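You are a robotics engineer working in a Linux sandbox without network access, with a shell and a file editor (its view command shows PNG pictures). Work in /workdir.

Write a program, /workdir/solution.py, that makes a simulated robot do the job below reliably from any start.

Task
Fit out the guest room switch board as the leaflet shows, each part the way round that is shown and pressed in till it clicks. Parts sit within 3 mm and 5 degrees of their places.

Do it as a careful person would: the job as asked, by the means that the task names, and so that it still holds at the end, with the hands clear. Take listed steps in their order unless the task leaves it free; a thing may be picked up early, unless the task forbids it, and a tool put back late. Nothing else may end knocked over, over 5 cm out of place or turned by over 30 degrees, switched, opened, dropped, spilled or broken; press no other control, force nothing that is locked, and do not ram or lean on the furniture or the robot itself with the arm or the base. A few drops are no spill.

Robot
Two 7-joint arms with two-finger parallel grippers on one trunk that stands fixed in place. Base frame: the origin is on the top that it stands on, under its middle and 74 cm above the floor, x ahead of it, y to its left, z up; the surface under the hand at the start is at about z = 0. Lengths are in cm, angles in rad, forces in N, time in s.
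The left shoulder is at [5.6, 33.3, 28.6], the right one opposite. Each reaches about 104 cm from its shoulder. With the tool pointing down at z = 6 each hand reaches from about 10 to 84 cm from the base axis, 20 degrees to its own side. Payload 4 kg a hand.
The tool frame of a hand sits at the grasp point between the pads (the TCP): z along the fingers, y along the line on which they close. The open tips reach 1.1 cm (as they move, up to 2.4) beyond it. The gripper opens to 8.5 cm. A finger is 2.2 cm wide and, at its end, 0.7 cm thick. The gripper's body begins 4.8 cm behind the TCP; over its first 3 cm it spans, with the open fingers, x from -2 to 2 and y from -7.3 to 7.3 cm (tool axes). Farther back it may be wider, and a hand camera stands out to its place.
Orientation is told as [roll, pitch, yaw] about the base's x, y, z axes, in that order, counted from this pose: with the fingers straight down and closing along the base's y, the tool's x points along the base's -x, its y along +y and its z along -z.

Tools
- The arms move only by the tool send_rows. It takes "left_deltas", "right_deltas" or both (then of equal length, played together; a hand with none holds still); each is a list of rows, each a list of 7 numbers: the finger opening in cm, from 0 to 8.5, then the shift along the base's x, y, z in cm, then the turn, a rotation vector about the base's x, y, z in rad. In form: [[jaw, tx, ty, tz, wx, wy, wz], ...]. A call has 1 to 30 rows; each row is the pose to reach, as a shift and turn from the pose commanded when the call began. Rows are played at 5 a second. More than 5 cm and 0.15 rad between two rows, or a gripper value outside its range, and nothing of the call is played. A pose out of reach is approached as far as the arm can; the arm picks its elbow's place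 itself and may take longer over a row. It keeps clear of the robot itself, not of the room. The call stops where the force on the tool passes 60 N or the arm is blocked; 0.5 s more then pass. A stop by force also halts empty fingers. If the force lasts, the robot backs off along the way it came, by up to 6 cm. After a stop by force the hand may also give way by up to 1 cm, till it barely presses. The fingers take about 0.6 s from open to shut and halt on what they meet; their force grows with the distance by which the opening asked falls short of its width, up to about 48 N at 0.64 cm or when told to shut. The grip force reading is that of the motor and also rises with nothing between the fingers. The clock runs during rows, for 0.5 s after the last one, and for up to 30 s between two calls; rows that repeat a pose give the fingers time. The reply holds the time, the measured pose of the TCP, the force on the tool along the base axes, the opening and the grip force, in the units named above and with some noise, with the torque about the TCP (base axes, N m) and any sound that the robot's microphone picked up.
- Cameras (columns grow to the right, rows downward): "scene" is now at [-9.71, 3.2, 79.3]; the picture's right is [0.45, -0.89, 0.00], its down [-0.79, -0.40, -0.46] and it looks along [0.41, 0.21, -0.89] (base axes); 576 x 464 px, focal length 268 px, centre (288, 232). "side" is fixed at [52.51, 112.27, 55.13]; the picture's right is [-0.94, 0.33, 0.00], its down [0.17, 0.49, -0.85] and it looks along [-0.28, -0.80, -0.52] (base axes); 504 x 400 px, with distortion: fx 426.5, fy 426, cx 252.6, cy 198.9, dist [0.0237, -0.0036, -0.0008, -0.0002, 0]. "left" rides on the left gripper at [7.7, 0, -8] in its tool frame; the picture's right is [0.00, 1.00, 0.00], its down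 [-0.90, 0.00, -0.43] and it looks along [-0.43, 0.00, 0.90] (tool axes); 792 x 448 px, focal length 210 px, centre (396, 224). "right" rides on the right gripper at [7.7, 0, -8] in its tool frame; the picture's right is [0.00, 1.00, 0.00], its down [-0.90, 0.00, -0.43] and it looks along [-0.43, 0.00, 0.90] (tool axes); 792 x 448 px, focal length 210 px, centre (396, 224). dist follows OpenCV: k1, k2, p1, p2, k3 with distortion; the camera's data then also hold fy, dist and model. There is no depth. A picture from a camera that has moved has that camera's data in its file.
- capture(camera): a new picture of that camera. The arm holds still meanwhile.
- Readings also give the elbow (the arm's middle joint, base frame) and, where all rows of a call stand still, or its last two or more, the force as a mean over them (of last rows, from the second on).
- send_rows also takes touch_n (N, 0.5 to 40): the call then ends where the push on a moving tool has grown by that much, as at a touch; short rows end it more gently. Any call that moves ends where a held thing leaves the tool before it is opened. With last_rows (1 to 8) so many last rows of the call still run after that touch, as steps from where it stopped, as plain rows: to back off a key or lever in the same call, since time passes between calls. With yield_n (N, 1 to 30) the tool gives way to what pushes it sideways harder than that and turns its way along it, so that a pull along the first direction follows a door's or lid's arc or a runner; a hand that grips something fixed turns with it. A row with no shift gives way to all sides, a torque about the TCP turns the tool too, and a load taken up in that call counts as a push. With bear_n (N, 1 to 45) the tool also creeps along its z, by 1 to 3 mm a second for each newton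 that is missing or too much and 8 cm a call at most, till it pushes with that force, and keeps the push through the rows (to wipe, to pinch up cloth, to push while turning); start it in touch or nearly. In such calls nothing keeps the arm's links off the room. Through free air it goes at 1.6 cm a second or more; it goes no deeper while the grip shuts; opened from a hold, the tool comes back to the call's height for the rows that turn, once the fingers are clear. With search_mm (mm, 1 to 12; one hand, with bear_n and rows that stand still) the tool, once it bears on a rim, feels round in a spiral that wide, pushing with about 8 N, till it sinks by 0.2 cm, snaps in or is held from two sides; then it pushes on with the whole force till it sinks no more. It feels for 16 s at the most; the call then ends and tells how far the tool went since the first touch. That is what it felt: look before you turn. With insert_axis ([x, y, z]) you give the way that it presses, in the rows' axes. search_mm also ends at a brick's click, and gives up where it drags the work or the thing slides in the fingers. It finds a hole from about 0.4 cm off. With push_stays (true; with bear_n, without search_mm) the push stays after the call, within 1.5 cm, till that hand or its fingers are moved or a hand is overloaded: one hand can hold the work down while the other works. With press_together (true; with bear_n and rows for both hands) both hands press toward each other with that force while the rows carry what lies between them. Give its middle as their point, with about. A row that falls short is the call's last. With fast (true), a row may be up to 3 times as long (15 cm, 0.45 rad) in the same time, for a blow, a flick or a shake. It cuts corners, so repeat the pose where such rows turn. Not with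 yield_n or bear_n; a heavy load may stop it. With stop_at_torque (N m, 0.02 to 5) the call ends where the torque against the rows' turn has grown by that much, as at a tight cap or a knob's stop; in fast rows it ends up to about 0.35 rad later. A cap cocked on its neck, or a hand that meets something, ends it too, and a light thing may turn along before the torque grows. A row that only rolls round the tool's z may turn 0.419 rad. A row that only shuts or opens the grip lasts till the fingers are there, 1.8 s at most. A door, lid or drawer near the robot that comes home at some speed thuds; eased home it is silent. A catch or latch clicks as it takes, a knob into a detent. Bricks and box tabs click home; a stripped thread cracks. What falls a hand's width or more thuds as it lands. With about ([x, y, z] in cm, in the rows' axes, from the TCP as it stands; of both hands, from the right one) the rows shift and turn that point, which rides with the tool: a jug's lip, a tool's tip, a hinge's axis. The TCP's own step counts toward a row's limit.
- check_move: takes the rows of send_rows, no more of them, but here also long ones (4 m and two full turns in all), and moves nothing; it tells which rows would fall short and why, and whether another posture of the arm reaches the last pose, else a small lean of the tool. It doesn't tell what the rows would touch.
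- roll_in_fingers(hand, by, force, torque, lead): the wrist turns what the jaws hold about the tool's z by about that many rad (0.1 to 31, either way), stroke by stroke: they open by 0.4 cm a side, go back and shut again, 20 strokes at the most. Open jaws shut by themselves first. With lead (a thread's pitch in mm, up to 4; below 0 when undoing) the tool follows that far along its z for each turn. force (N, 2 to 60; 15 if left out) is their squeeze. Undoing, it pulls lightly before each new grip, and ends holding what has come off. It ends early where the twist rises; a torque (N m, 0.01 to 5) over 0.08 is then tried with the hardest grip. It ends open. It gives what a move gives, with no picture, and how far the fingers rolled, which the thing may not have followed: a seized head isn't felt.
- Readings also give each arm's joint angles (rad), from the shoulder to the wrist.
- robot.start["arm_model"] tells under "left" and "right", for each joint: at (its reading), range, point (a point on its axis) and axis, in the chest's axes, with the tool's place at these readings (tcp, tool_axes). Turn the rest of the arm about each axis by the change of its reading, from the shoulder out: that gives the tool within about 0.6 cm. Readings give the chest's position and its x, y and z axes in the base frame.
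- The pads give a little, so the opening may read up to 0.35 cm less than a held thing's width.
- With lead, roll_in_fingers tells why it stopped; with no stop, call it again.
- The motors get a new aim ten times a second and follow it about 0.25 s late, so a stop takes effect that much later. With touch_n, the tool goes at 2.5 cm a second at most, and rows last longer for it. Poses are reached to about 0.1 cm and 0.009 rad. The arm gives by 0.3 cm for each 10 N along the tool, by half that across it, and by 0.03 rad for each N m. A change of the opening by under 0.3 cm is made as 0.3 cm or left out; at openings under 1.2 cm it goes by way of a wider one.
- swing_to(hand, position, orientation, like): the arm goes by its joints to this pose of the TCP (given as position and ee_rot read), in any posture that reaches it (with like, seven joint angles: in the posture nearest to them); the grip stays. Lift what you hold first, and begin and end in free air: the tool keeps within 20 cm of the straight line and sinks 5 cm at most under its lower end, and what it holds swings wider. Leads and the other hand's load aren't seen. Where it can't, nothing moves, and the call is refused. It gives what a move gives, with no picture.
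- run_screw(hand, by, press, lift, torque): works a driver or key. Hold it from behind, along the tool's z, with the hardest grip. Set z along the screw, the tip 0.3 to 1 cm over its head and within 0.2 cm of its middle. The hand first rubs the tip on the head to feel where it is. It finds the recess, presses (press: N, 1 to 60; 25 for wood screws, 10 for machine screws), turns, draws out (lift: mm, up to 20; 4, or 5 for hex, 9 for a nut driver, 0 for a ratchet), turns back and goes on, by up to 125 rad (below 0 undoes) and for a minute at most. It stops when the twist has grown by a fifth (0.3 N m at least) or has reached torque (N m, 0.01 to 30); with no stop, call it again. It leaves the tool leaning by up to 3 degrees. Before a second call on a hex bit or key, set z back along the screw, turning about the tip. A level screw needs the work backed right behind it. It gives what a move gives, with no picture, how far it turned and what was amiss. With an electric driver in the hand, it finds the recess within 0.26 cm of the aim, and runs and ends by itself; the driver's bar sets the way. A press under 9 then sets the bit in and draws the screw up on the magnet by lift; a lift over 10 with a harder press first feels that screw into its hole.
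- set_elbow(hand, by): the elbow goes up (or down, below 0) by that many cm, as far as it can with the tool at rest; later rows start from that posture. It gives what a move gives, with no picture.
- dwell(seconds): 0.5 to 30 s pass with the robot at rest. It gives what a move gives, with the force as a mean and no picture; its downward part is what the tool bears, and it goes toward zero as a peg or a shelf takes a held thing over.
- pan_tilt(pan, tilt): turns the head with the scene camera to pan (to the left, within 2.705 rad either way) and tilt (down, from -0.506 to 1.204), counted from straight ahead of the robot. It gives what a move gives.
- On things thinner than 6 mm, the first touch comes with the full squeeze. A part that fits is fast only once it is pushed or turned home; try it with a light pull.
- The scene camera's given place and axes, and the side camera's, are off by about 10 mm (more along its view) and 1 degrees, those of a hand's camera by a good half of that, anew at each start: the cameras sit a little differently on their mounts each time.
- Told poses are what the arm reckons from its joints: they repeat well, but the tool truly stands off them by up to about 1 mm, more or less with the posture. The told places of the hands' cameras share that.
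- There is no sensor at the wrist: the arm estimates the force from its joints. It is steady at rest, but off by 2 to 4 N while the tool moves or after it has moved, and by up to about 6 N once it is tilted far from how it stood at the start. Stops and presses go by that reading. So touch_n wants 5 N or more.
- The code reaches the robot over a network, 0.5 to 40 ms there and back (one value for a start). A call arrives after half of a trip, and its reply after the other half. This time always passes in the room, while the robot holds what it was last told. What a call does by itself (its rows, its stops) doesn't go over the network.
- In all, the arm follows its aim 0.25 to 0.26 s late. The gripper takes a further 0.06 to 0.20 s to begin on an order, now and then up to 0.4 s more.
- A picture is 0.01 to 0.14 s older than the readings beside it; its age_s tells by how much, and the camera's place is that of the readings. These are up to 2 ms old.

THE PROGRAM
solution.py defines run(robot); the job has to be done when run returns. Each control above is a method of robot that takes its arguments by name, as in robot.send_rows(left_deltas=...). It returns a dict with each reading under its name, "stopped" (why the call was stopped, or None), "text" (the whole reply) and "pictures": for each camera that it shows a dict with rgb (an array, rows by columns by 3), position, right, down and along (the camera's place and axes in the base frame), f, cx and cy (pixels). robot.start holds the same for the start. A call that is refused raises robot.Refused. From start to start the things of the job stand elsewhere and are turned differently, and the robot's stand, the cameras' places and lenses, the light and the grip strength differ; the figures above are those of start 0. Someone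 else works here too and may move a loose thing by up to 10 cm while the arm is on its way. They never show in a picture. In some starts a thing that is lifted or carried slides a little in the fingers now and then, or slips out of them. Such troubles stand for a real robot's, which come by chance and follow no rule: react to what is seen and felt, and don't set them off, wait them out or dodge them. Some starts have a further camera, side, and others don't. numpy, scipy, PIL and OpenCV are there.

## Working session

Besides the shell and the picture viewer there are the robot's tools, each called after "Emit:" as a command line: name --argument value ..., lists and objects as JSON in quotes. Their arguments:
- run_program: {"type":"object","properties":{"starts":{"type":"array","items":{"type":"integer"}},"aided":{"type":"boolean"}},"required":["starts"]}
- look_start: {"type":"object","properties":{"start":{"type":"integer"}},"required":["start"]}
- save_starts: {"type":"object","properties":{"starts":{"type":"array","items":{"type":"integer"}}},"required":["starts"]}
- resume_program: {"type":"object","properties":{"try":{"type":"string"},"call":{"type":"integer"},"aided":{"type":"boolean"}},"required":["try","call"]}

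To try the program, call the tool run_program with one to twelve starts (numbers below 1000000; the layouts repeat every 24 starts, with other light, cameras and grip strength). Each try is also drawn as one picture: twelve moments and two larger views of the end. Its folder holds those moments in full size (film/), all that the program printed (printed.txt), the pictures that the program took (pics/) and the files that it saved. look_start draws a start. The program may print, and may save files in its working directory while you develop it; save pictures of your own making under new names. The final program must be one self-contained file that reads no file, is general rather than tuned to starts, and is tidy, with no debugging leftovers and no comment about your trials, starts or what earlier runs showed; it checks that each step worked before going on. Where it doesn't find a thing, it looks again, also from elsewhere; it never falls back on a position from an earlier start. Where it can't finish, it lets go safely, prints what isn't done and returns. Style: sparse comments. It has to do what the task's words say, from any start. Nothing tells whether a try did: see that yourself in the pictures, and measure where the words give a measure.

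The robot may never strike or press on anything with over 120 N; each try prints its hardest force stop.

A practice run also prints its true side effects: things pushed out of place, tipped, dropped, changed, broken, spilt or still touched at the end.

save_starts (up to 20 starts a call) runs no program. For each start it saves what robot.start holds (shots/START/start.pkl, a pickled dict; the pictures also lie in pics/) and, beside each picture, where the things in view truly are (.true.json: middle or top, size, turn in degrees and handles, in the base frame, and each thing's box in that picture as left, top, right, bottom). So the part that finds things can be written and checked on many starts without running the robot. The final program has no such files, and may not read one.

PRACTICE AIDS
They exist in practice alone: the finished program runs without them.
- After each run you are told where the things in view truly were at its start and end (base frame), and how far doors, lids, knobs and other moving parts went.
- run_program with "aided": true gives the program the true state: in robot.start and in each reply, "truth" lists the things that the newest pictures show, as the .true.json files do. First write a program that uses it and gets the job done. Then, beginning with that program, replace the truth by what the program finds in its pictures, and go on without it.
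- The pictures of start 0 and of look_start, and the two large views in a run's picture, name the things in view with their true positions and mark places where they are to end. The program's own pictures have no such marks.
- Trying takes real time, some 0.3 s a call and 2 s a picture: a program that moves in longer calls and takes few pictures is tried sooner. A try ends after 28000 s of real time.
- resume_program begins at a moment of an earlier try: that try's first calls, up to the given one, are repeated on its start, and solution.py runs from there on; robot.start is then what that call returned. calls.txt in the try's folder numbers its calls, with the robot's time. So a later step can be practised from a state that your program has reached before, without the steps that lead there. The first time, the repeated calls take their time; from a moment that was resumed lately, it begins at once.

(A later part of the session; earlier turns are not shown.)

```bash
cd /workdir && cat > mkfinal.sh <<'E'
#!/bin/bash
cd /workdir; cat src/*.py | grep -v '#DEV$' > solution.py; python3 -m py_compile solution.py
E
chmod +x mkfinal.sh && ./mkfinal.sh; wc solution.py; sed -n 1,400p solution.py
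```

```text
 2002 12129 97261 solution.py
"""Fit out the guest room switch board as its leaflet shows. Lengths in cm, angles in rad."""
import itertools
from collections import Counter, namedtuple
from contextlib import suppress
from functools import lru_cache

import cv2
import numpy as np
from numpy.linalg import inv, norm
from scipy.optimize import least_squares
from scipy.spatial import ConvexHull
from scipy.spatial.transform import Rotation

X, Y, Z = np.eye(3)
RANDOM = np.random.default_rng(0)


# ---------------------------------------------------------------- poses

def turn(vector):
    return cv2.Rodrigues(np.asarray(vector, float))[0]


def turn_vector(R):
    return Rotation.from_matrix(R[:3, :3]).as_rotvec()


def pose(place=(0, 0, 0), R=np.eye(3)):
    T = np.eye(4)
    T[:3, :3], T[:3, 3] = R[:3, :3], place
    return T


def shifted(T, by):
    return pose(T[:3, 3] + by, T)


def nudged(T, step):
    """T shifted by step[:3] and turned about its own origin by step[3:]."""
    return pose(T[:3, 3] + step[:3], turn(step[3:]) @ T[:3, :3])


def difference(A, B):
    return np.r_[A[:3, 3] - B[:3, 3], turn_vector(A[:3, :3] @ B[:3, :3].T)]


def apply(T, points):
    return np.asarray(points) @ T[:3, :3].T + T[:3, 3]


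def unit(v):
    return v / np.maximum(norm(v, axis=-1, keepdims=True), 1e-9)


def wrap(angle):
    return (angle + np.pi) % (2 * np.pi) - np.pi


def heading(v):
    return np.arctan2(v[1], v[0])


def bearing(angle):
    return np.array([np.cos(angle), np.sin(angle), 0.0])


def grid(*axes):
    return np.array(list(itertools.product(*axes)), float)


# ---------------------------------------------------------------- shapes

def prism(outline, z0, z1, material, slope=0.0):
    outline = np.asarray(outline, float)
    foot = np.c_[outline, np.full(len(outline), z0)]
    return foot, np.c_[outline, z1 + slope * outline[:, 1]], material


def box(width, length, z0, z1, material, x=0.0, y=0.0, slope=0.0):
    outline = np.array([[-1, -1], [1, -1], [1, 1], [-1, 1]]) * [width / 2, length / 2]
    return prism(outline + [x, y], z0, z1, material, slope)


def disc(radius, z0, z1, material, x=0.0, y=0.0, taper=1.0):
    a = np.linspace(0, 2 * np.pi, 24 if radius > 0.6 else 12, endpoint=False)
    outline = np.c_[np.cos(a), np.sin(a)] * radius / np.sqrt(np.cos(a[1] / 2))
    foot, top, _ = prism(outline + [x, y], z0, z1, material)
    return foot, top * [taper, taper, 1], material


class Shape:
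    """A union of convex prisms; holes and printed marks are very thin ones."""

    def __init__(self, *solids, spacing=0.22):
        self.hulls = [np.vstack(s[:2]) for s in solids]
        self.corners = np.vstack(self.hulls)
        self.low, self.high = self.corners.min(0), self.corners.max(0)
        self.middle = (self.low + self.high) / 2
        normals, offsets, self.first, self.material, edges = [], [], [], [], []
        for foot, top, material in solids:
            n = len(foot)
            sides = unit(np.cross(np.roll(foot, -1, 0) - foot, top - foot))
            up = unit(np.cross(top[1] - top[0], top[2] - top[1]))
            self.first.append(len(normals))
            normals += [*sides, -Z, up]
            offsets += [*(sides * foot).sum(1), -foot[0, 2], up @ top[0]]
            self.material += [material] * (n + 2)
            for i in range(n):
                j = (i + 1) % n
                edges.append((top[i], top[j], up, sides[i], sides[i, 2] > 0.1))
                if top[i, 2] - foot[i, 2] > 0.5 or foot[i, 2] < 0:
                    edges.append((foot[i], foot[j], -Z, sides[i], 0))
                if top[i, 2] - foot[i, 2] > 0.5 or sides[i, 2] > 0.1:
                    edges.append((foot[i], top[i], sides[i - 1], sides[i], n > 4))
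        self.normals, self.offsets = np.array(normals), np.array(offsets)
        self.owner = np.searchsorted(self.first, np.arange(len(normals)), 'right') - 1
        samples = []
        for a, b, left, right, smooth in edges:
            n = max(1, int(norm(b - a) / spacing))
            samples += [np.r_[a + (b - a) * t, unit(b - a), left, right, smooth]
                        for t in np.arange(1, n + 1) / (n + 1)]
        self.samples = np.array(samples)

    def cast(self, eye, rays):
        """Where along each ray the shape is first hit, and which face (-1: none)."""
        rate = (rays @ self.normals.T).astype(np.float32)
        rate[np.abs(rate) < 1e-9] = 1e-9
        t = (self.offsets - self.normals @ eye).astype(np.float32) / rate
        entering = np.where(rate < 0, t, -np.inf)
        enter = np.maximum.reduceat(entering, self.first, axis=1)
        leave = np.minimum.reduceat(np.where(rate > 0, t, np.inf), self.first, axis=1)
        enter[(enter > leave) | (enter < 0)] = np.inf
        depth = enter.min(1)
        face = np.where(self.owner == enter.argmin(1)[:, None], entering, -np.inf).argmax(1)
        return depth, np.where(np.isfinite(depth), face, -1)

    def edges_seen(self, eye):
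        """Points on the edges and outlines in sight of the eye, with their directions."""
        s = self.samples
        sight = unit(eye - s[:, :3])
        a, b = (s[:, 6:9] * sight).sum(1), (s[:, 9:12] * sight).sum(1)
        s = s[np.where(s[:, 12] > 0, a * b < 0, np.maximum(a, b) > 0)]
        s = s[self.cast(eye, s[:, :3] - eye)[0] > 0.997]
        return s[:, :3], s[:, 3:6]


# ---------------------------------------------------------------- the kit

PITCH, ROW, BOARD_TOP = 2.45, 3.6, 3.8
SHOULDER, FACE, INK = 1.8, 2.78, 0.004


def module(bays, material, *extras):
    wider = (bays - 1) * PITCH
    return Shape(box(1.89 + wider, 3.58, 0.14, SHOULDER, 'black'),
                 box(2.33 + wider, 4.46, SHOULDER, FACE, material), *extras)


def paddle(material):
    return box(1.75, 3.36, FACE, 2.98, material, slope=0.065)


def spot(radius, x, y):
    return disc(radius, FACE, FACE + INK, 'ink', x, y)


def surround():
    corners = np.array([[-1, -1], [1, -1], [1, 1], [-1, 1], [-1, -1]]) / 2
    outer, inner = corners * [26.18, 14.95], corners * [22.13, 11.85]
    return Shape(*[prism([outer[i], outer[i + 1], inner[i + 1], inner[i]], 0, 0.86, 'wood')
                   for i in range(4)], spacing=0.5)


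SHAPES = {
    'rocker': module(1, 'white', paddle('white'),
                     box(1.06, 0.43, 2.9, 2.98 + INK, 'red', y=1.12, slope=0.065)),
    'neon': module(1, 'white', disc(0.39, FACE, 3.33, 'amber')),
    'outlet': module(2, 'white', spot(0.37, 0, 1.12), spot(0.27, 0.96, -0.53),
                     spot(0.27, -0.96, -0.53)),
    'fuse holder': module(1, 'grey', box(1.04, 2.44, FACE, FACE + INK, 'black')),
    'regulator': module(2, 'white', disc(0.3, FACE, 3.62, 'metal'),
                        *[spot(0.09 + 0.024 * i, *1.78 * bearing(np.radians(210 - 40 * i))[:2])
                          for i in range(7)]),
    'aerial': module(1, 'black', disc(0.48, FACE, 3.29, 'metal')),
    'chime': module(1, 'blue', paddle('blue')),
    'carrier': Shape(box(0.99, 2.38, 0, 0.9, 'brass'), box(1.45, 3.14, 0.9, 2.14, 'green')),
    'lens': Shape(disc(0.77, 0.97, 1.2, 'red', taper=0.67), disc(0.77, 0, 0.97, 'red')),
    'knob': Shape(disc(1.28, 0, 1.2, 'brown')),
    'frame': surround(),
}

# What goes where, in the order of the leaflet's steps: (kind, bays from the middle, row).
MODULES = [('rocker', i, 1) for i in range(4, -4, -1)] + [
    ('neon', -4, 1), ('outlet', 0.5, -1), ('outlet', 3.5, -1), ('fuse holder', -4, -1),
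    ('regulator', -2.5, -1), ('aerial', 2, -1), ('chime', -1, -1)]
MODULAR = {kind for kind, _, _ in MODULES}
WIDE = ('outlet', 'regulator')
MARKED = ('rocker', 'chime') + WIDE
LOOKALIKES = (('rocker', 'neon'), WIDE)
ROUND = ('lens', 'knob')
SOCKETS = {'lens': 0.41, 'knob': 0.28}

# The board's origin is the middle of its top; its y points to the edge marked TOP.
BOARD = Shape(box(26.2, 15.0, -BOARD_TOP, 0, 'cream'),
              *[box(1.94 + PITCH * (kind in WIDE), 3.64, 0, INK, 'black', i * PITCH, row * ROW)
                for kind, i, row in MODULES], spacing=0.45)


# ---------------------------------------------------------------- pictures

def tip_length(opening):
    """How far the finger tips reach beyond the TCP."""
    return 2.42 - 5.7 + np.sqrt(5.7 ** 2 - (opening / 2 - 0.6) ** 2)


def hand_blocks(opening):
    """The gripper as convex blocks (their corners, in tool axes)."""
    w, tip = opening / 2, tip_length(opening)
    finger = [grid((-1.1, 1.1), (w - 0.05, w + 0.7), (tip, tip - 3.8)),
              grid((-0.8, 0.8), (w + 0.6, w + 1.4), (tip - 0.5, tip - 4)),
              grid((-1.5, 1.5), (w + 0.1, w + 2.0), (tip - 3.7, tip - 5.5)),
              np.r_[grid((-1.5, 1.5), (w + 1.5, w + 3.4), (tip - 4.3, tip - 5.5)),
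                    grid((-1.5, 1.5), (3, 7.3), (-9,))],
              np.r_[grid((-2, 2), (w + 0.1, w + 1.6), (tip - 5,)), grid((-2, 2), (0.6, 2.4), (-9,))]]
    return finger + [b * [1, -1, 1] for b in finger] + [grid((-3.8, 3.8), (-4, 4), (-5.5, -10))]


class View:
    """A picture and where it was taken from."""

    def __init__(self, picture, arm=None, links=()):
        self.rgb = cv2.GaussianBlur(np.asarray(picture['rgb'], np.float32), (0, 0), 0.65)
        axes = np.column_stack([picture['right'], picture['down'], picture['along']])
        self.told = pose(picture['position'], Rotation.from_matrix(axes).as_matrix())
        self.f, self.centre = picture['f'], np.array([picture['cx'], picture['cy']]) - 0.5
        self.arm, self.links, self.opening = arm, links, arm and arm.opening
        self.place()

    def place(self):
        """Take the camera's pose from the arm's calibration as it now stands."""
        self.T = self.arm.camera_pose(self.told) if self.arm else self.told
        self.eye, self.inverse = self.T[:3, 3], inv(self.T)
        blocks = list(self.links)
        if self.arm:
            self.tool = self.T @ inv(CAMERA @ self.arm.mount)
            blocks += [apply(self.tool, b) for b in hand_blocks(self.opening)]
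        self.blocked = self.cover(blocks, 2)

    def project(self, points):
        q = apply(self.inverse, points)
        return q[..., :2] / np.maximum(q[..., 2:], 0.05) * self.f + self.centre

    def rays(self, pixels):
        q = (np.asarray(pixels) - self.centre) / self.f
        return np.concatenate([q, np.ones(q.shape[:-1] + (1,))], -1) @ self.T[:3, :3].T

    def ground(self, pixels, z=0.0):
        rays = self.rays(pixels)
        return self.eye + rays * (z - self.eye[2]) / np.minimum(rays[..., 2:], -1e-3)

    def overlooks(self, point):
        """Whether the point is seen steeply enough to tell a part there."""
        return norm(self.eye - point) < min(48, 1.65 * self.eye[2])

    def cover(self, blocks, grow=0):
        """The pixels that convex blocks take up."""
        mask = np.zeros(self.rgb.shape[:2], np.uint8)
        for corners in blocks:
            depth = apply(self.inverse, corners)[:, 2] - 1.0
            front = depth > 0
            if front.any():
                a, b = corners[front, None], corners[None, ~front]
                share = depth[front, None] / (depth[front, None] - depth[None, ~front])
                cuts = (a + (b - a) * share[..., None]).reshape(-1, 3)
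                pixels = np.round(self.project(np.r_[corners[front], cuts])).astype(np.int32)
                cv2.fillConvexPoly(mask, cv2.convexHull(pixels), 1)
        return cv2.dilate(mask, np.ones((2 * grow + 1,) * 2, np.uint8)) > 0


def sample(image, pixels, outside=0):
    pixels = np.clip(pixels, -1e4, 1e4).astype(np.float32)
    return cv2.remap(np.asarray(image, np.float32), pixels[..., 0], pixels[..., 1],
                     cv2.INTER_LINEAR, borderValue=(outside,) * 4)


def match_plan(view, z, near, reach, half, pattern, yaws, cell=0.25, light=None):
    """Find a light and dark pattern in the level plane at z. Gives its score and pose."""
    def lattice(hx, hy):
        x, y = np.meshgrid(np.arange(-hx, hx + 1e-6, cell), np.arange(-hy, hy + 1e-6, cell))
        return np.stack([x, y, 0 * x], -1)

    template = pattern(lattice(*half)).astype(np.float32)
    plane = lattice(half[0] + reach, half[1] + reach)
    light, best = view.rgb[..., 0] if light is None else light * 1.0, (-np.inf, None)
    level = float(np.median(light[~view.blocked]))
    light = np.where(view.blocked, level, light)
    for yaw in yaws:
        T = pose([near[0], near[1], z], turn(Z * yaw))
        seen = sample(light, view.project(apply(T, plane)), level)
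        _, score, _, at = cv2.minMaxLoc(cv2.matchTemplate(seen, template, cv2.TM_CCOEFF_NORMED))
        if score > best[0]:
            best = score, T @ pose([at[0] * cell - reach, at[1] * cell - reach, 0])
    return best


def board_pattern(points):
    eye = Z * 1e3
    face = BOARD.cast(eye, points.reshape(-1, 3) - eye)[1].reshape(points.shape[:2])
    return np.where(face < 0, 0.45, BOARD.owner[face] == 0)


def frame_pattern(points):
    eye = Z * 1e3
    return SHAPES['frame'].cast(eye, points.reshape(-1, 3) - eye)[1].reshape(points.shape[:2]) >= 0


def leaflet_pattern(points):
    return (points[..., 0] > 0) & (np.abs(points[..., 1]) < 21)


# ---------------------------------------------------------------- fitting edges

def find_edges(view, shape, T, reach, hidden=None):
    """Pair the shape's edges with the picture's: points, pixels, normals, weights."""
    eye = apply(inv(T), view.eye)
    points, along = shape.edges_seen(eye)
    pixels = view.project(apply(T, points))
    tangent = unit(view.project(apply(T, points + 0.01 * along)) - pixels)
    normal = tangent[:, ::-1] * [-1, 1]
    steps = np.arange(-reach - 1, reach + 1.01, 0.5)
    lines = pixels[:, None] + steps[:, None] * normal[:, None]
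    blocked = view.blocked if hidden is None else view.blocked | hidden
    free = sample(blocked, lines, 1).max(1) < 0.1
    colour = sum(sample(view.rgb, lines + k * tangent[:, None]) for k in (-1, 0, 1)) / 3
    slope = colour[:, 2:] - colour[:, :-2]
    strength = norm(slope, axis=2)

    # An edge between two materials has to have their contrast, the right way round.
    sides = []
    for k in (-1.0, 1.0):
        face = shape.cast(eye, view.rays(pixels + k * normal) @ T[:3, :3])[1]
        sides.append(np.array([LIGHTNESS.get(m, np.nan) for m in shape.material] + [0])[face])
    rising = np.nan_to_num(sides[1] - sides[0])
    strength[(slope.sum(2) * rising[:, None] < 0) & (np.abs(rising) > 1)[:, None]] *= 0.1

    before, peak, after = strength[:, :-2], strength[:, 1:-1], strength[:, 2:]
    merit = peak * ((peak >= before) & (peak > after)) / (1 + (steps[2:-2] / reach) ** 2)
    i, k = np.arange(len(points)), merit.argmax(1)
    a, b, c = before[i, k], peak[i, k], after[i, k]
    offset = steps[k + 2] + 0.25 * (a - c) / np.minimum(a - 2 * b + c, -1e-6)
    weight = np.clip((b - 4) / 16, 0, 1) * (merit[i, k] > 0)
    found = pixels + np.clip(offset, -reach, reach)[:, None] * normal
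    return points[free], found[free], normal[free], weight[free]


LIGHTNESS = {'white': 1, 'cream': 1, 'grey': 0, 'black': -2, 'ink': -2}
ON_TABLE = np.eye(6)[[0, 1, 5]]
ANY_WAY = np.eye(6)


def fit(views, shape, T, freedom, reaches=(4, 3, 2, 1.5), hidden=None, doubt=(1.0, 0.5)):
    """Refine a pose along the given freedoms. Also gives the share of edges that agree."""
    hidden = hidden or [None] * len(views)
    prior = freedom / np.repeat(doubt, 3)
    moved, agreement = np.zeros(len(freedom)), 0.0
    for reach in reaches:
        pairs = [find_edges(v, shape, T, reach, h) for v, h in zip(views, hidden)]
        weight = np.concatenate([p[3] for p in pairs])
        if weight.sum() < 5:
            return T, 0.0

        def misfit(T):
            return np.concatenate([((v.project(apply(T, points)) - found) * normal).sum(1)
                                   for v, (points, found, normal, _) in zip(views, pairs)])

        r = misfit(T)
        J = np.column_stack([(misfit(nudged(T, 1e-4 * f)) - r) / 1e-4 for f in freedom])
        x = np.zeros(len(freedom))
        for scale in np.geomspace(reach, max(0.35, reach / 5), 6):
            w = weight / (1 + ((r + J @ x) / scale) ** 2)
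            stiff = prior @ prior.T
            x = -np.linalg.solve(J.T * w @ J + stiff, J.T * w @ r + stiff @ moved)
        T, moved = nudged(T, x @ freedom), moved + x
        agreement = np.mean((np.abs(r + J @ x) < 0.8) & (weight > 0.1))
    return T, agreement


def measure_slide(before, now, shape, held):
    """How far the edges of a held part have sunk between two pictures, and how well they match."""
    points, found, normal, weight = find_edges(before, shape, before.tool @ held, 2.5)
    depths = np.arange(-0.3, 1.0, 0.025)
    placed = apply(now.tool @ held, points)[:, None]
    pixels = found[:, None] + now.project(placed - depths[:, None] * Z) - now.project(placed)
    weight = weight * (unit(pixels[:, -1] - pixels[:, 0]) * normal).sum(1) ** 2
    if weight.sum() < 2:
        return 0.0, 0.0
    across = normal[:, None] / 2
    strength = norm(sample(now.rgb, pixels + across) - sample(now.rgb, pixels - across), axis=2)
    match = weight @ (strength / (strength.max(1, keepdims=True) + 3)) / weight.sum()
    best = np.argmax(match - 0.1 * (np.abs(depths) > 0.06))
```

```bash
cd /workdir && sed -n 401,880p solution.py
```

```text
    return depths[best] * (abs(depths[best]) > 0.06), match[best]


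# ---------------------------------------------------------------- arms

TOOL_DOWN = np.diag([-1.0, 1.0, -1.0])
CAMERA = pose([7.7, 0, -8], turn(-0.4449 * Y) @ turn(np.pi / 2 * Z))
UPPER_ARM, FOREARM, HAND = 42.08, 31.44, 30.95
SAG = 0.12


class Trouble(Exception):
    """A step did not work out."""


def downward(yaw, lean=(0, 0, 0)):
    return turn(lean) @ turn(Z * yaw) @ TOOL_DOWN


def rod(a, b, radius):
    axis = unit(b - a)
    u = unit(np.cross(axis, [0.3, 0.9, 0.1]))
    ring = radius * np.array([turn(axis * t) @ u for t in np.arange(10) * np.pi / 5])
    return np.r_[a + ring, b + ring]


@lru_cache(None)
def hand_points(opening):
    """Points all over the fingers, then those of the rest of the hand, in tool axes."""
    w, tip = opening / 2, tip_length(opening)
    across = np.linspace(-1.1, 1.1, 5)
    finger = np.r_[grid(across, (w, w + 0.7), tip - np.arange(0, 3.7, 0.6)),
                   grid((-0.8, 0, 0.8), (w + 1.35,), tip - np.arange(0.6, 3.7, 1.0))]
    knuckle, crank = np.array([w + 3.2, tip - 4.8]), np.array([6.25 + 0.2 * w, -6 - 0.5 * w])
    outline = [(w + 1.9, tip - 3.9), knuckle, (knuckle + crank) / 2, crank, crank - [0, 1.2]]
    links = np.r_[[(x, *point) for x in (-1.4, 0, 1.4) for point in outline],
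                  grid((-2, 0, 2), (w, w + 1.3), (tip - 4.2,)), grid((-2, 0, 2), (0, 2.5), (-5.5,))]
    body = [rod(-Z * z, -Z * (z + 3), r) for z, r in ((7, 4.2), (13, 4.3), (19, 4.5), (26, 5.5), (32, 6))]
    cameras = [grid((6.3, 9.9), (-2.2, 0, 2.2), (-7.3, -11)), grid((7.2,), (-4.7, 0, 4.7), (-13, -16))]
    return np.r_[finger, finger * [1, -1, 1]], np.vstack([links, links * [1, -1, 1], *body, *cameras])


class Arm:
    def __init__(self, rig, side):
        self.rig, self.side = rig, side
        self.sign = 1 if side == 'left' else -1
        foot = rig.robot.start['arm_model'][side]['point'][0]
        self.shoulder = np.array([foot[0], foot[1], rig.robot.start['chest position'][2]])
        self.mount, self.offset = np.eye(4), np.zeros(3)
        told = self.told()
        self.camera_bias = rig.robot.start['pictures'][side]['position'] - (told @ CAMERA)[:3, 3]
        self.aim, self.jaw = told, min(self.opening, 8.5)
        self.part = self.held = self.as_taken = None
        self.load = np.zeros((0, 3))

    def reading(self, name):
        return np.array(self.rig.reply[f'{self.side}_{name}'], float)

    @property
    def opening(self):
        return float(self.reading('opening'))

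    def told(self):
        R = Rotation.from_euler('xyz', self.reading('ee_rot')).as_matrix() @ TOOL_DOWN
        return pose(self.reading('position'), R)

    @property
    def tool(self):
        return shifted(self.told(), self.offset)

    @property
    def goal(self):
        return shifted(self.aim, self.offset)

    def camera_pose(self, told):
        return shifted(told, self.offset - self.camera_bias) @ self.mount

    def links(self, with_hand):
        """The arm as convex blocks."""
        tool, elbow = self.tool, self.reading('elbow')
        wrist = apply(tool, -HAND * Z)
        blocks = [rod(self.shoulder * [1, 1, 0], self.shoulder - 13 * Z, 5.3),
                  rod(self.shoulder - 13 * Z, self.shoulder + 5 * Z, 7.2),
                  rod(self.shoulder, elbow, 7.2), rod(elbow, wrist, 6.5)]
        if with_hand:
            blocks.append(apply(tool, np.vstack(hand_points(8.5))))
        return blocks

    # A posture is (azimuth, shoulder, elbow, three wrist angles) with the elbow on top.

    def posture(self, T, flipped=False):
        v = apply(T, -HAND * Z) - self.shoulder
        cosine = (v @ v - UPPER_ARM ** 2 - FOREARM ** 2) / (2 * UPPER_ARM * FOREARM)
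        elbow = np.arccos(np.clip(cosine, -1, 1))
        lift = np.arctan2(norm(v[:2]), v[2]) - np.arctan2(
            FOREARM * np.sin(elbow), UPPER_ARM + FOREARM * np.cos(elbow))
        M = (turn(Z * heading(v)) @ turn(Y * (lift + elbow))).T @ T[:3, :3] * [-1, -1, 1]
        a, b, c = heading(M[:, 2]), np.arccos(np.clip(M[2, 2], -1, 1)), np.arctan2(M[2, 1], -M[2, 0])
        if flipped:
            a, b, c = wrap(a + np.pi), -b, wrap(c + np.pi)
        return np.array([heading(v), lift, elbow, a, b, c])

    def pose_at(self, q):
        upper = turn(Z * q[0]) @ turn(Y * q[1])
        fore = upper @ turn(Y * q[2])
        R = fore @ turn(Z * q[3]) @ turn(Y * q[4]) @ turn(Z * q[5]) * [-1, -1, 1]
        return pose(self.shoulder + UPPER_ARM * upper[:, 2] + FOREARM * fore[:, 2] + HAND * R[:, 2], R)

    def postures(self, T):
        both = self.posture(T), self.posture(T, True)
        return [q for q in both if abs(q[0]) < 2.6 and 0.4 < q[2] < 2.49 and abs(q[3]) < 2.3
                and abs(q[4]) < 1.95 and abs(q[5]) < 2.95]

    def strain(self, T):
        """0 for an easy pose, more near the joints' ends, infinite out of reach."""
        return min([max(0, q[2] - 2.4) * 4 + max(0, 0.7 - q[2]) * 2 + max(0, abs(q[5]) - 2.6) * 2
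                    + max(0, 0.25 - abs(q[4])) * 3 for q in self.postures(T)], default=np.inf)

    def rows(self, poses, jaw):
        rows, last = [], np.zeros(3)
        for T in poses:
            step = difference(T, self.goal)
            last = min(step[3:], step[3:] - 2 * np.pi * unit(step[3:]), key=lambda v: norm(v - last))
            rows.append(np.r_[jaw, step[:3], last].tolist())
        return rows

    def send(self, poses, jaw=None, pressing=False, **options):
        """Play one row for each pose."""
        self.jaw = self.jaw if jaw is None else float(np.clip(jaw, 0, 8.5))
        options[f'{self.side}_deltas'] = self.rows(poses, self.jaw)
        reply = self.rig.call('send_rows', **options)
        self.aim = shifted(poses[-1], -self.offset)
        lag = difference(self.told(), self.aim)
        pressing = pressing or norm(self.reading('ft_force')) > 12
        if reply['stopped'] or not pressing and (norm(lag[:3]) > 0.25 or norm(lag[3:]) > 0.02):
            self.aim = self.told()
        elif not pressing:
            self.aim = nudged(self.aim, 0.25 * lag)
        return reply

    def follow(self, poses, jaw=None, step=4.0, **options):
        """Move through the poses. Gives the last reply; a stop ends the move."""
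        dense = [self.goal]
        for T in poses:
            start, d = dense[-1], difference(T, dense[-1])
            n = int(max(norm(d[:3]) / step, norm(d[3:]) / 0.125)) + 1
            dense += [nudged(start, d * i / n) for i in range(1, n + 1)]
        dense = dense[1:]
        while True:
            n = 1
            while n < min(30, len(dense)) and norm(difference(dense[n], self.goal)[3:]) < 1.9:
                n += 1
            reply, dense = self.send(dense[:n], jaw, **options), dense[n:]
            if reply['stopped'] or not dense:
                return reply
            gap = difference(dense[0], self.goal)
            if norm(gap[:3]) > 4.9 or norm(gap[3:]) > 0.148:
                raise Trouble('the arm fell short')

    def move(self, poses, jaw=None, step=4.0):
        """Move through free air."""
        reply = self.follow(poses, jaw, step)
        if not reply['stopped'] and 0.25 < norm(difference(self.goal, poses[-1])[:3]) < 3:
            reply = self.follow(poses[-1:], step=1)
        if reply['stopped'] or norm(difference(self.tool, poses[-1])[:3]) > 0.5:
            raise Trouble(reply['stopped'] or 'the arm fell short')
        self.check_grip()

    def check_grip(self):
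        if self.part and self.opening < 0.4:
            raise Trouble('it slipped out of the fingers')

    def take(self, part, view, held):
        self.part, self.held, self.as_taken = part, held, (view, held)
        points = apply(held, part.shape.samples[::3, :3])
        self.load = points - SAG * norm(points, axis=1, keepdims=True) * self.tool[2, :3]

    def check_slide(self):
        """Allow for a part that has slid down in the fingers. Gives how far, and how well it is recognised."""
        view, (before, held) = self.look(), self.as_taken
        depth, match = measure_slide(before, view, self.part.shape, held)
        self.held = shifted(held, -depth * view.tool[2, :3])
        return depth, match

    def ease_off(self):
        lag = difference(self.tool, self.goal)
        if norm(lag[:3]) > 0.15:
            self.send([shifted(self.goal, 0.9 * lag[:3])], pressing=True)

    def release(self, play):
        """Open the fingers a little and lift them clear."""
        self.ease_off()
        if play:
            self.send([self.goal], self.opening + play, pressing=True)
        self.part, self.load = None, np.zeros((0, 3))
        self.follow([shifted(self.goal, 5 * Z)], step=1.5)

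    def route(self, stops, target, room, points, margin):
        """Up, through the postures above everything in the room, and down to the target."""
        way = [self.goal] + [self.pose_at(q) for a, b in zip(stops, stops[1:])
                             for q in np.linspace(a, b, max(int(np.abs(b - a).max() / 0.18), 3) + 1)[1:]]
        way[-1] = target
        heights = np.array([T[2, 3] for T in way])
        swept = np.array([apply(T, points) for T in way])
        needed = heights + room.lift_needed(swept)
        needed[1:-1] = np.maximum.reduce([needed[:-2] - 1, needed[1:-1], needed[2:] - 1])
        lifts = np.maximum(needed, np.linspace(heights[0], heights[-1], len(way))) - heights
        swept += lifts[:, None, None] * Z
        swept = np.r_[swept[:1], (swept[:-1] + swept[1:]) / 2, swept[1:]]
        gaps = room.tall_distance(swept).min(1)
        near_ends = [gaps[i] - 0.1 + 0.04 * (margin - 0.7) * norm(swept - swept[i], axis=2).max(1) for i in (0, -1)]
        if lifts.max() < 22 and (gaps > np.minimum(*near_ends).clip(None, margin)).all():
            return [shifted(T, lift * Z) for T, lift in zip(way, lifts)] + [target]

    def detours(self, q0, ends, target, count):
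        """Ways round that stop at two postures, the short ones first."""
        found = []
        for q1 in ends * (count // max(len(ends), 1)):
            stops = [q0]
            for shares in np.sort(RANDOM.uniform(-0.5, 1.5, (2, 3)).clip(0, 1), 0):
                q = q0 + (q1 - q0) * shares[[0, 0, 0, 1, 1, 2]]
                T = shifted(self.pose_at(q), RANDOM.normal(0, 6, 3))
                T[2, 3] = max(self.goal[2, 3], target[2, 3]) + RANDOM.uniform(0, 4)
                stops += sorted(self.postures(T), key=lambda p: norm(p - q))[:1]
            found.append(stops + [q1])
        yield from sorted(found, key=lambda stops: norm(np.diff(stops, axis=0) * [3, 3, 3, 1, 1, 1], axis=1).sum())

    def routes(self, target, room, jaw):
        points = np.vstack([*hand_points(round(max(jaw, self.opening), 1)), self.load])
        wrist = self.reading('joint angles')[4:] * [self.sign, 1, self.sign]
        starts = [self.posture(self.goal, flipped) for flipped in (False, True)]
        for q in starts:
            q[3:] = wrist + wrap(q[3:] - wrist)
        q0 = min(starts, key=lambda q: norm(q[3:] - wrist))
        ends = sorted(self.postures(target), key=lambda q: norm(q - q0) + 3 * abs(q[3]))
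        for margin, count in ((2.5, 100), (0.7, 300)):
            ways = itertools.chain([[q0, q1] for q1 in ends], self.detours(q0, ends, target, count))
            routes = (self.route(stops, target, room, points, margin) for stops in ways)
            yield from itertools.islice(filter(None, routes), 8)

    def in_reach(self, way, then):
        poses = way[:-1:len(way) // 28 + 1] + [way[-1], *then]
        reply = self.rig.call('check_move', **{f'{self.side}_deltas': self.rows(poses, self.jaw)})
        return 'fall short' not in reply['text']

    def raise_elbow(self):
        across = unit(np.cross(Z, apply(self.tool, -HAND * Z) - self.shoulder))
        if abs((self.reading('elbow') - self.shoulder) @ across) > 9:
            self.rig.call('set_elbow', hand=self.side, by=20)
            self.send([self.goal] * 2)

    def travel(self, target, room, jaw=None, then=()):
        """Go to the target through free air; the poses in then must be in reach from there."""
        jaw = self.jaw if jaw is None else jaw
        for way in self.routes(target, room, jaw):
            if self.in_reach(way, then):
                self.move(way, jaw)
                return self.raise_elbow()
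        raise OutOfReach('the place is out of reach')

    def look(self):
        return self.rig.look(self.side)


class OutOfReach(Trouble):
    """Nothing moved."""


class Rig:
    """The robot, its latest readings and what it has heard."""

    def __init__(self, robot):
        self.robot, self.reply, self.clicks, self.pops = robot, robot.start, 0, 0
        self.arms = {side: Arm(self, side) for side in ('left', 'right')}

    def call(self, name, **arguments):
        try:
            reply = getattr(self.robot, name)(**arguments)
        except self.robot.Refused as refusal:
            raise Trouble(str(refusal)) from None
        if 'left_position' in reply:
            self.reply = reply
        heard = str(reply.get('heard'))
        self.clicks += 'snap' in heard or 'click' in heard
        self.pops += 'pop' in heard
        return reply

    def view(self, camera, picture):
        links = [b for side, arm in self.arms.items() for b in arm.links(side != camera)]
        return View(picture, self.arms.get(camera), links)

    def look(self, camera):
        return self.view(camera, self.call('capture', camera=camera)['pictures'][camera])


# ---------------------------------------------------------------- colours

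TONE = np.array([[1 / 3, 1, 0], [1 / 3, -1, -1], [1 / 3, 0, 1]], np.float32)

# Logarithms relative to the table: least and most lightness, red over green, blue over green.
COLOURS = {
    'table': (-0.25, 0.03, 0, 0), 'white': (0.3, 0.9, 0.05, -0.035),
    'cream': (0.1, 0.8, 0.07, -0.1), 'grey': (-0.05, 0.22, 0.04, -0.025),
    'black': (-1.4, -0.45, 0.035, 0), 'ink': (-1.2, 0.0, 0.03, 0.02),
    'metal': (-0.25, 0.6, 0.04, -0.02), 'blue': (-0.45, 0.1, -0.3, 0.39),
    'brown': (-0.95, -0.1, 0.29, -0.19), 'red': (-0.6, 0.3, 0.8, -0.07),
    'amber': (-0.5, 0.3, 0.42, -0.4), 'green': (-0.9, -0.1, -0.57, -0.39),
    'brass': (-0.8, 0.5, 0.25, -0.86), 'wood': (-0.7, 0.0, 0.48, -0.6),
    'bay': (-0.7, 0.0, 0.08, -0.14),
}
FINISHES = list(itertools.product(COLOURS, (False, True)))
GLARE = (0.6, 0.06, -0.05)
UNLIKE, DOUBTFUL = -3.0, 0.3


def likeness(tone, material, top=None):
    """From 0 down to UNLIKE: how well colours go with a material's top, its side or either."""
    low, high, a, b = COLOURS[material]
    low, high = low - 0.7 * (not top), high - 0.1 * (top is False)
    light, red, blue = tone[..., 0], tone[..., 1], tone[..., 2]
    k = np.clip((red * a + blue * b) / (a * a + b * b + 1e-9), 0.55, 1.4)
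    spread = 0.013 + 0.1 * float(np.hypot(a, b)) + 0.03 * np.maximum(-light - 0.1, 0)
    misfit = ((red - k * a) ** 2 + (blue - k * b) ** 2) / spread ** 2
    return np.maximum(-(misfit + ((light - np.clip(light, low, high)) / 0.08) ** 2) / 2, UNLIKE)


def grade(view, room):
    """Give the view its colours relative to the table's own, and the table's extent."""
    tone = np.log(view.rgb + 12) @ TONE
    view.board = view.cover([apply(room.board, BOARD.hulls[0])] + [p.corners for p in room.fitted], 2)
    view.fixed = view.cover(room.fixtures(), 2) & ~view.board | view.blocked
    height, width = tone.shape[:2]
    small = cv2.resize(tone, (width // 4, height // 4), interpolation=cv2.INTER_AREA)
    ground = view.ground(np.stack(np.meshgrid(*map(np.arange, small.shape[1::-1])), -1) * 4 + 1.5)
    x, y, _ = np.moveaxis(apply(inv(room.leaflet), ground), -1, 0)
    usable = ~(view.fixed | view.board)[2::4, 2::4] & (x < 15) & (norm(ground - view.eye, axis=2) < 90)
    sure = usable & (ground[..., 0] > 0) & (np.abs(y) < 50)
    table = np.median(small[sure if sure.sum() > 200 else ~view.blocked[2::4, 2::4]], axis=0)
    for sigma in (20, 8, 4):
        weight = usable * np.exp(-(((small - table) / [0.3, 0.055, 0.055]) ** 2).sum(2))
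        weight = cv2.erode(weight, np.ones((2, 2)))[..., None]
        spread = cv2.GaussianBlur(np.dstack([weight * small, weight]), (0, 0), sigma)
        table = (spread[..., :3] + 0.01 * table) / (spread[..., 3:] + 0.01)
    view.tone = tone - cv2.resize(table.astype(np.float32), (width, height))
    plain = cv2.erode((weight > 0.3).astype(np.uint8), np.ones((3, 3), np.uint8)) | sure
    _, labels = cv2.connectedComponents(plain)
    top = np.argwhere(np.isin(labels, np.unique(labels[sure])))[:, ::-1] * 4 + 2
    extent = np.zeros((height, width), np.uint8)
    if len(top):
        cv2.fillConvexPoly(extent, cv2.convexHull(top.astype(np.int32)), 1)
    view.table = extent > 0

    grain = 1.5 * np.median(np.abs(view.tone[view.table & ~view.fixed & ~view.board, 1:])) if len(top) else 0
    if grain > 0.0055:
        view.tone[..., 1:] = cv2.GaussianBlur(view.tone[..., 1:], (0, 0), min(float(grain) * 100, 1.3))
    view.tone[(view.rgb.max(2) > 249) & (view.rgb.min(2) > 215)] = GLARE
    view.usual = likeness(view.tone, 'table', True)
    expected = {'cream': [apply(room.board, BOARD.hulls[0])], 'black': room.open_bays(),
                'bay': room.open_bays()}
    for part in room.fitted:
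        for hull, face in list(zip(part.shape.hulls, part.shape.first))[part.kind in MODULAR:]:
            expected.setdefault(part.shape.material[face], []).append(apply(part.T, hull))
    for material, blocks in expected.items():
        inside = view.cover(blocks, 2)
        if material == 'cream':
            inside &= depth_inside(view.cover(room.open_bays())) < 3
        view.usual[inside] = np.maximum(view.usual[inside], likeness(view.tone[inside], material))
    return view


# ---------------------------------------------------------------- recognising parts

Guess = namedtuple('Guess', 'merit kind T')


class Part:
    def __init__(self, kind, T, quality=0.0):
        self.kind, self.shape, self.T = kind, SHAPES[kind], T
        self.gain, self.quality, self.found_again = 0.0, quality, False

    @property
    def middle(self):
        return apply(self.T, self.shape.middle)

    @property
    def corners(self):
        return apply(self.T, self.shape.corners)

    @property
    def raised(self):
        return self.middle[2] > 3

    @property
    def blocks(self):
        return [apply(self.T, hull) for hull in self.shape.hulls[:4]]

    def may_be(self, kind):
        """Modules of one width are hard to tell apart unless they face up."""
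        return self.T[2, 2] < 0.9 and {kind, self.kind} <= MODULAR and (kind in WIDE) == (self.kind in WIDE)


@lru_cache(None)
def rests(kind):
    """The ways in which a part can lie on a level surface, upright first, with its middle over 0."""
    shape = SHAPES[kind]
    solid = np.vstack(shape.hulls[:3 if kind in ('neon', 'regulator') else 2])
    weights = [ConvexHull(hull).volume for hull in shape.hulls[:2]]
    centre = np.average([hull.mean(0) for hull in shape.hulls[:2]], 0, weights)
    found = [np.eye(4)]
    for across, axis in ((0, Y), (1, -X))[:1 if kind in ROUND else 2]:
        hull = ConvexHull(solid[:, [across, 2]])
        for (u, w, offset), ends in zip(hull.equations, hull.simplices):
            under = (hull.points[ends] - centre[[across, 2]]) @ [-w, u]
            R = turn(axis * np.arctan2(u, -w))
            if u > -0.01 and under.prod() < -0.04 and all(R[2] @ T[2, :3] < 0.99 for T in found):
                found.append(pose([*-(R @ shape.middle)[:2], -offset], R))
    return found


@lru_cache(20000)
def skin(kind, direction, cell):
    """Evenly spread points of a part as seen from a direction, with their normals and finishes."""
    shape, sight = SHAPES[kind], unit(np.array(direction, float))
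    u = unit(np.cross(sight, [0.47, 0.86, 0.21]))
    plane = np.array([u, np.cross(sight, u)])
    flat = shape.corners @ plane.T
    eye = 300 * sight
    rays = np.stack(np.meshgrid(*map(np.arange, flat.min(0), flat.max(0), (cell, cell))), -1)
    rays = rays.reshape(-1, 2) @ plane - eye
    depth, face = shape.cast(eye, rays)
    hit = face >= 0
    finishes = np.array([FINISHES.index((m, False)) for m in shape.material])
    return eye + rays[hit] * depth[hit, None], shape.normals[face[hit]], finishes[face[hit]]


class Patch:
    """How much better each finish explains the pixels round a point than the background does."""

    def __init__(self, view, point, others, on_board):
        self.view = view
        self.hidden = view.fixed | view.cover([b for p in others for b in p.blocks], 1)
        if not on_board:
            self.hidden |= view.board
        pixels = view.project(point + grid((-6, 6), (-6, 6), (-2, 3.5)))
        size = np.array(view.tone.shape[1::-1])
        self.low = np.clip(pixels.min(0), 0, size - 2).astype(int)
        self.high = np.clip(pixels.max(0), self.low + 1, size - 1).astype(int)
        window = np.s_[self.low[1]:self.high[1] + 1, self.low[0]:self.high[0] + 1]
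        self.free = np.pad(~self.hidden[window][1:-1, 1:-1], 1)
        tone = np.ascontiguousarray(view.tone[window])
        self.gains = (np.array([likeness(tone, *f) for f in FINISHES]) - view.usual[window]) * self.free

    def gain(self, kind, T, shifts=np.zeros((1, 3)), cell=0.3):
        """For each shift of a part: the gain summed over it, its area in sight and its whole area."""
        middle = apply(T, SHAPES[kind].middle)
        direction = np.round(unit(self.view.eye - middle) @ T[:3, :3] * 1.8 / cell)
        points, normals, finishes = skin(kind, tuple(direction), cell)
        moves = self.view.project(middle + shifts) - self.view.project(middle)
        pixels = self.view.project(apply(T, points)) + 0.5 - self.low
        u, v = (np.clip(pixels[:, i] + moves[:, i, None], 0, self.high[i] - self.low[i]).astype(int)
                for i in (0, 1))
        gains = self.gains[finishes + (normals @ T[2, :3] > 0.7), v, u]
        return gains.sum(1) * cell ** 2, self.free[v, u].sum(1) * cell ** 2, len(points) * cell ** 2


def best_views(views, point, on_board, count=3):
    """The nearest views that have the point's surroundings in plain sight."""
    ranked = []
    for view in views:
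        pixels = view.project(point + grid((-2, 0, 2), (-2, 0, 2), (-1, 1)))[None]
        lost = sample(view.fixed if on_board else view.fixed | view.board, pixels, 1).mean()
        if lost < 0.6:
            ranked.append((norm(view.eye - point) * (1 + 2 * lost), len(ranked), view))
    return [view for _, _, view in sorted(ranked)[:count]]


def socket_evidence(patch, kind, T):
    """How much a picture speaks for the dark socket of a lens or knob being where this pose has it."""
    circles = np.multiply.outer((SOCKETS[kind] / 3, 0.59), [bearing(angle) for angle in np.arange(12) * np.pi / 6])
    facing = unit(apply(inv(T), patch.view.eye))[2]
```

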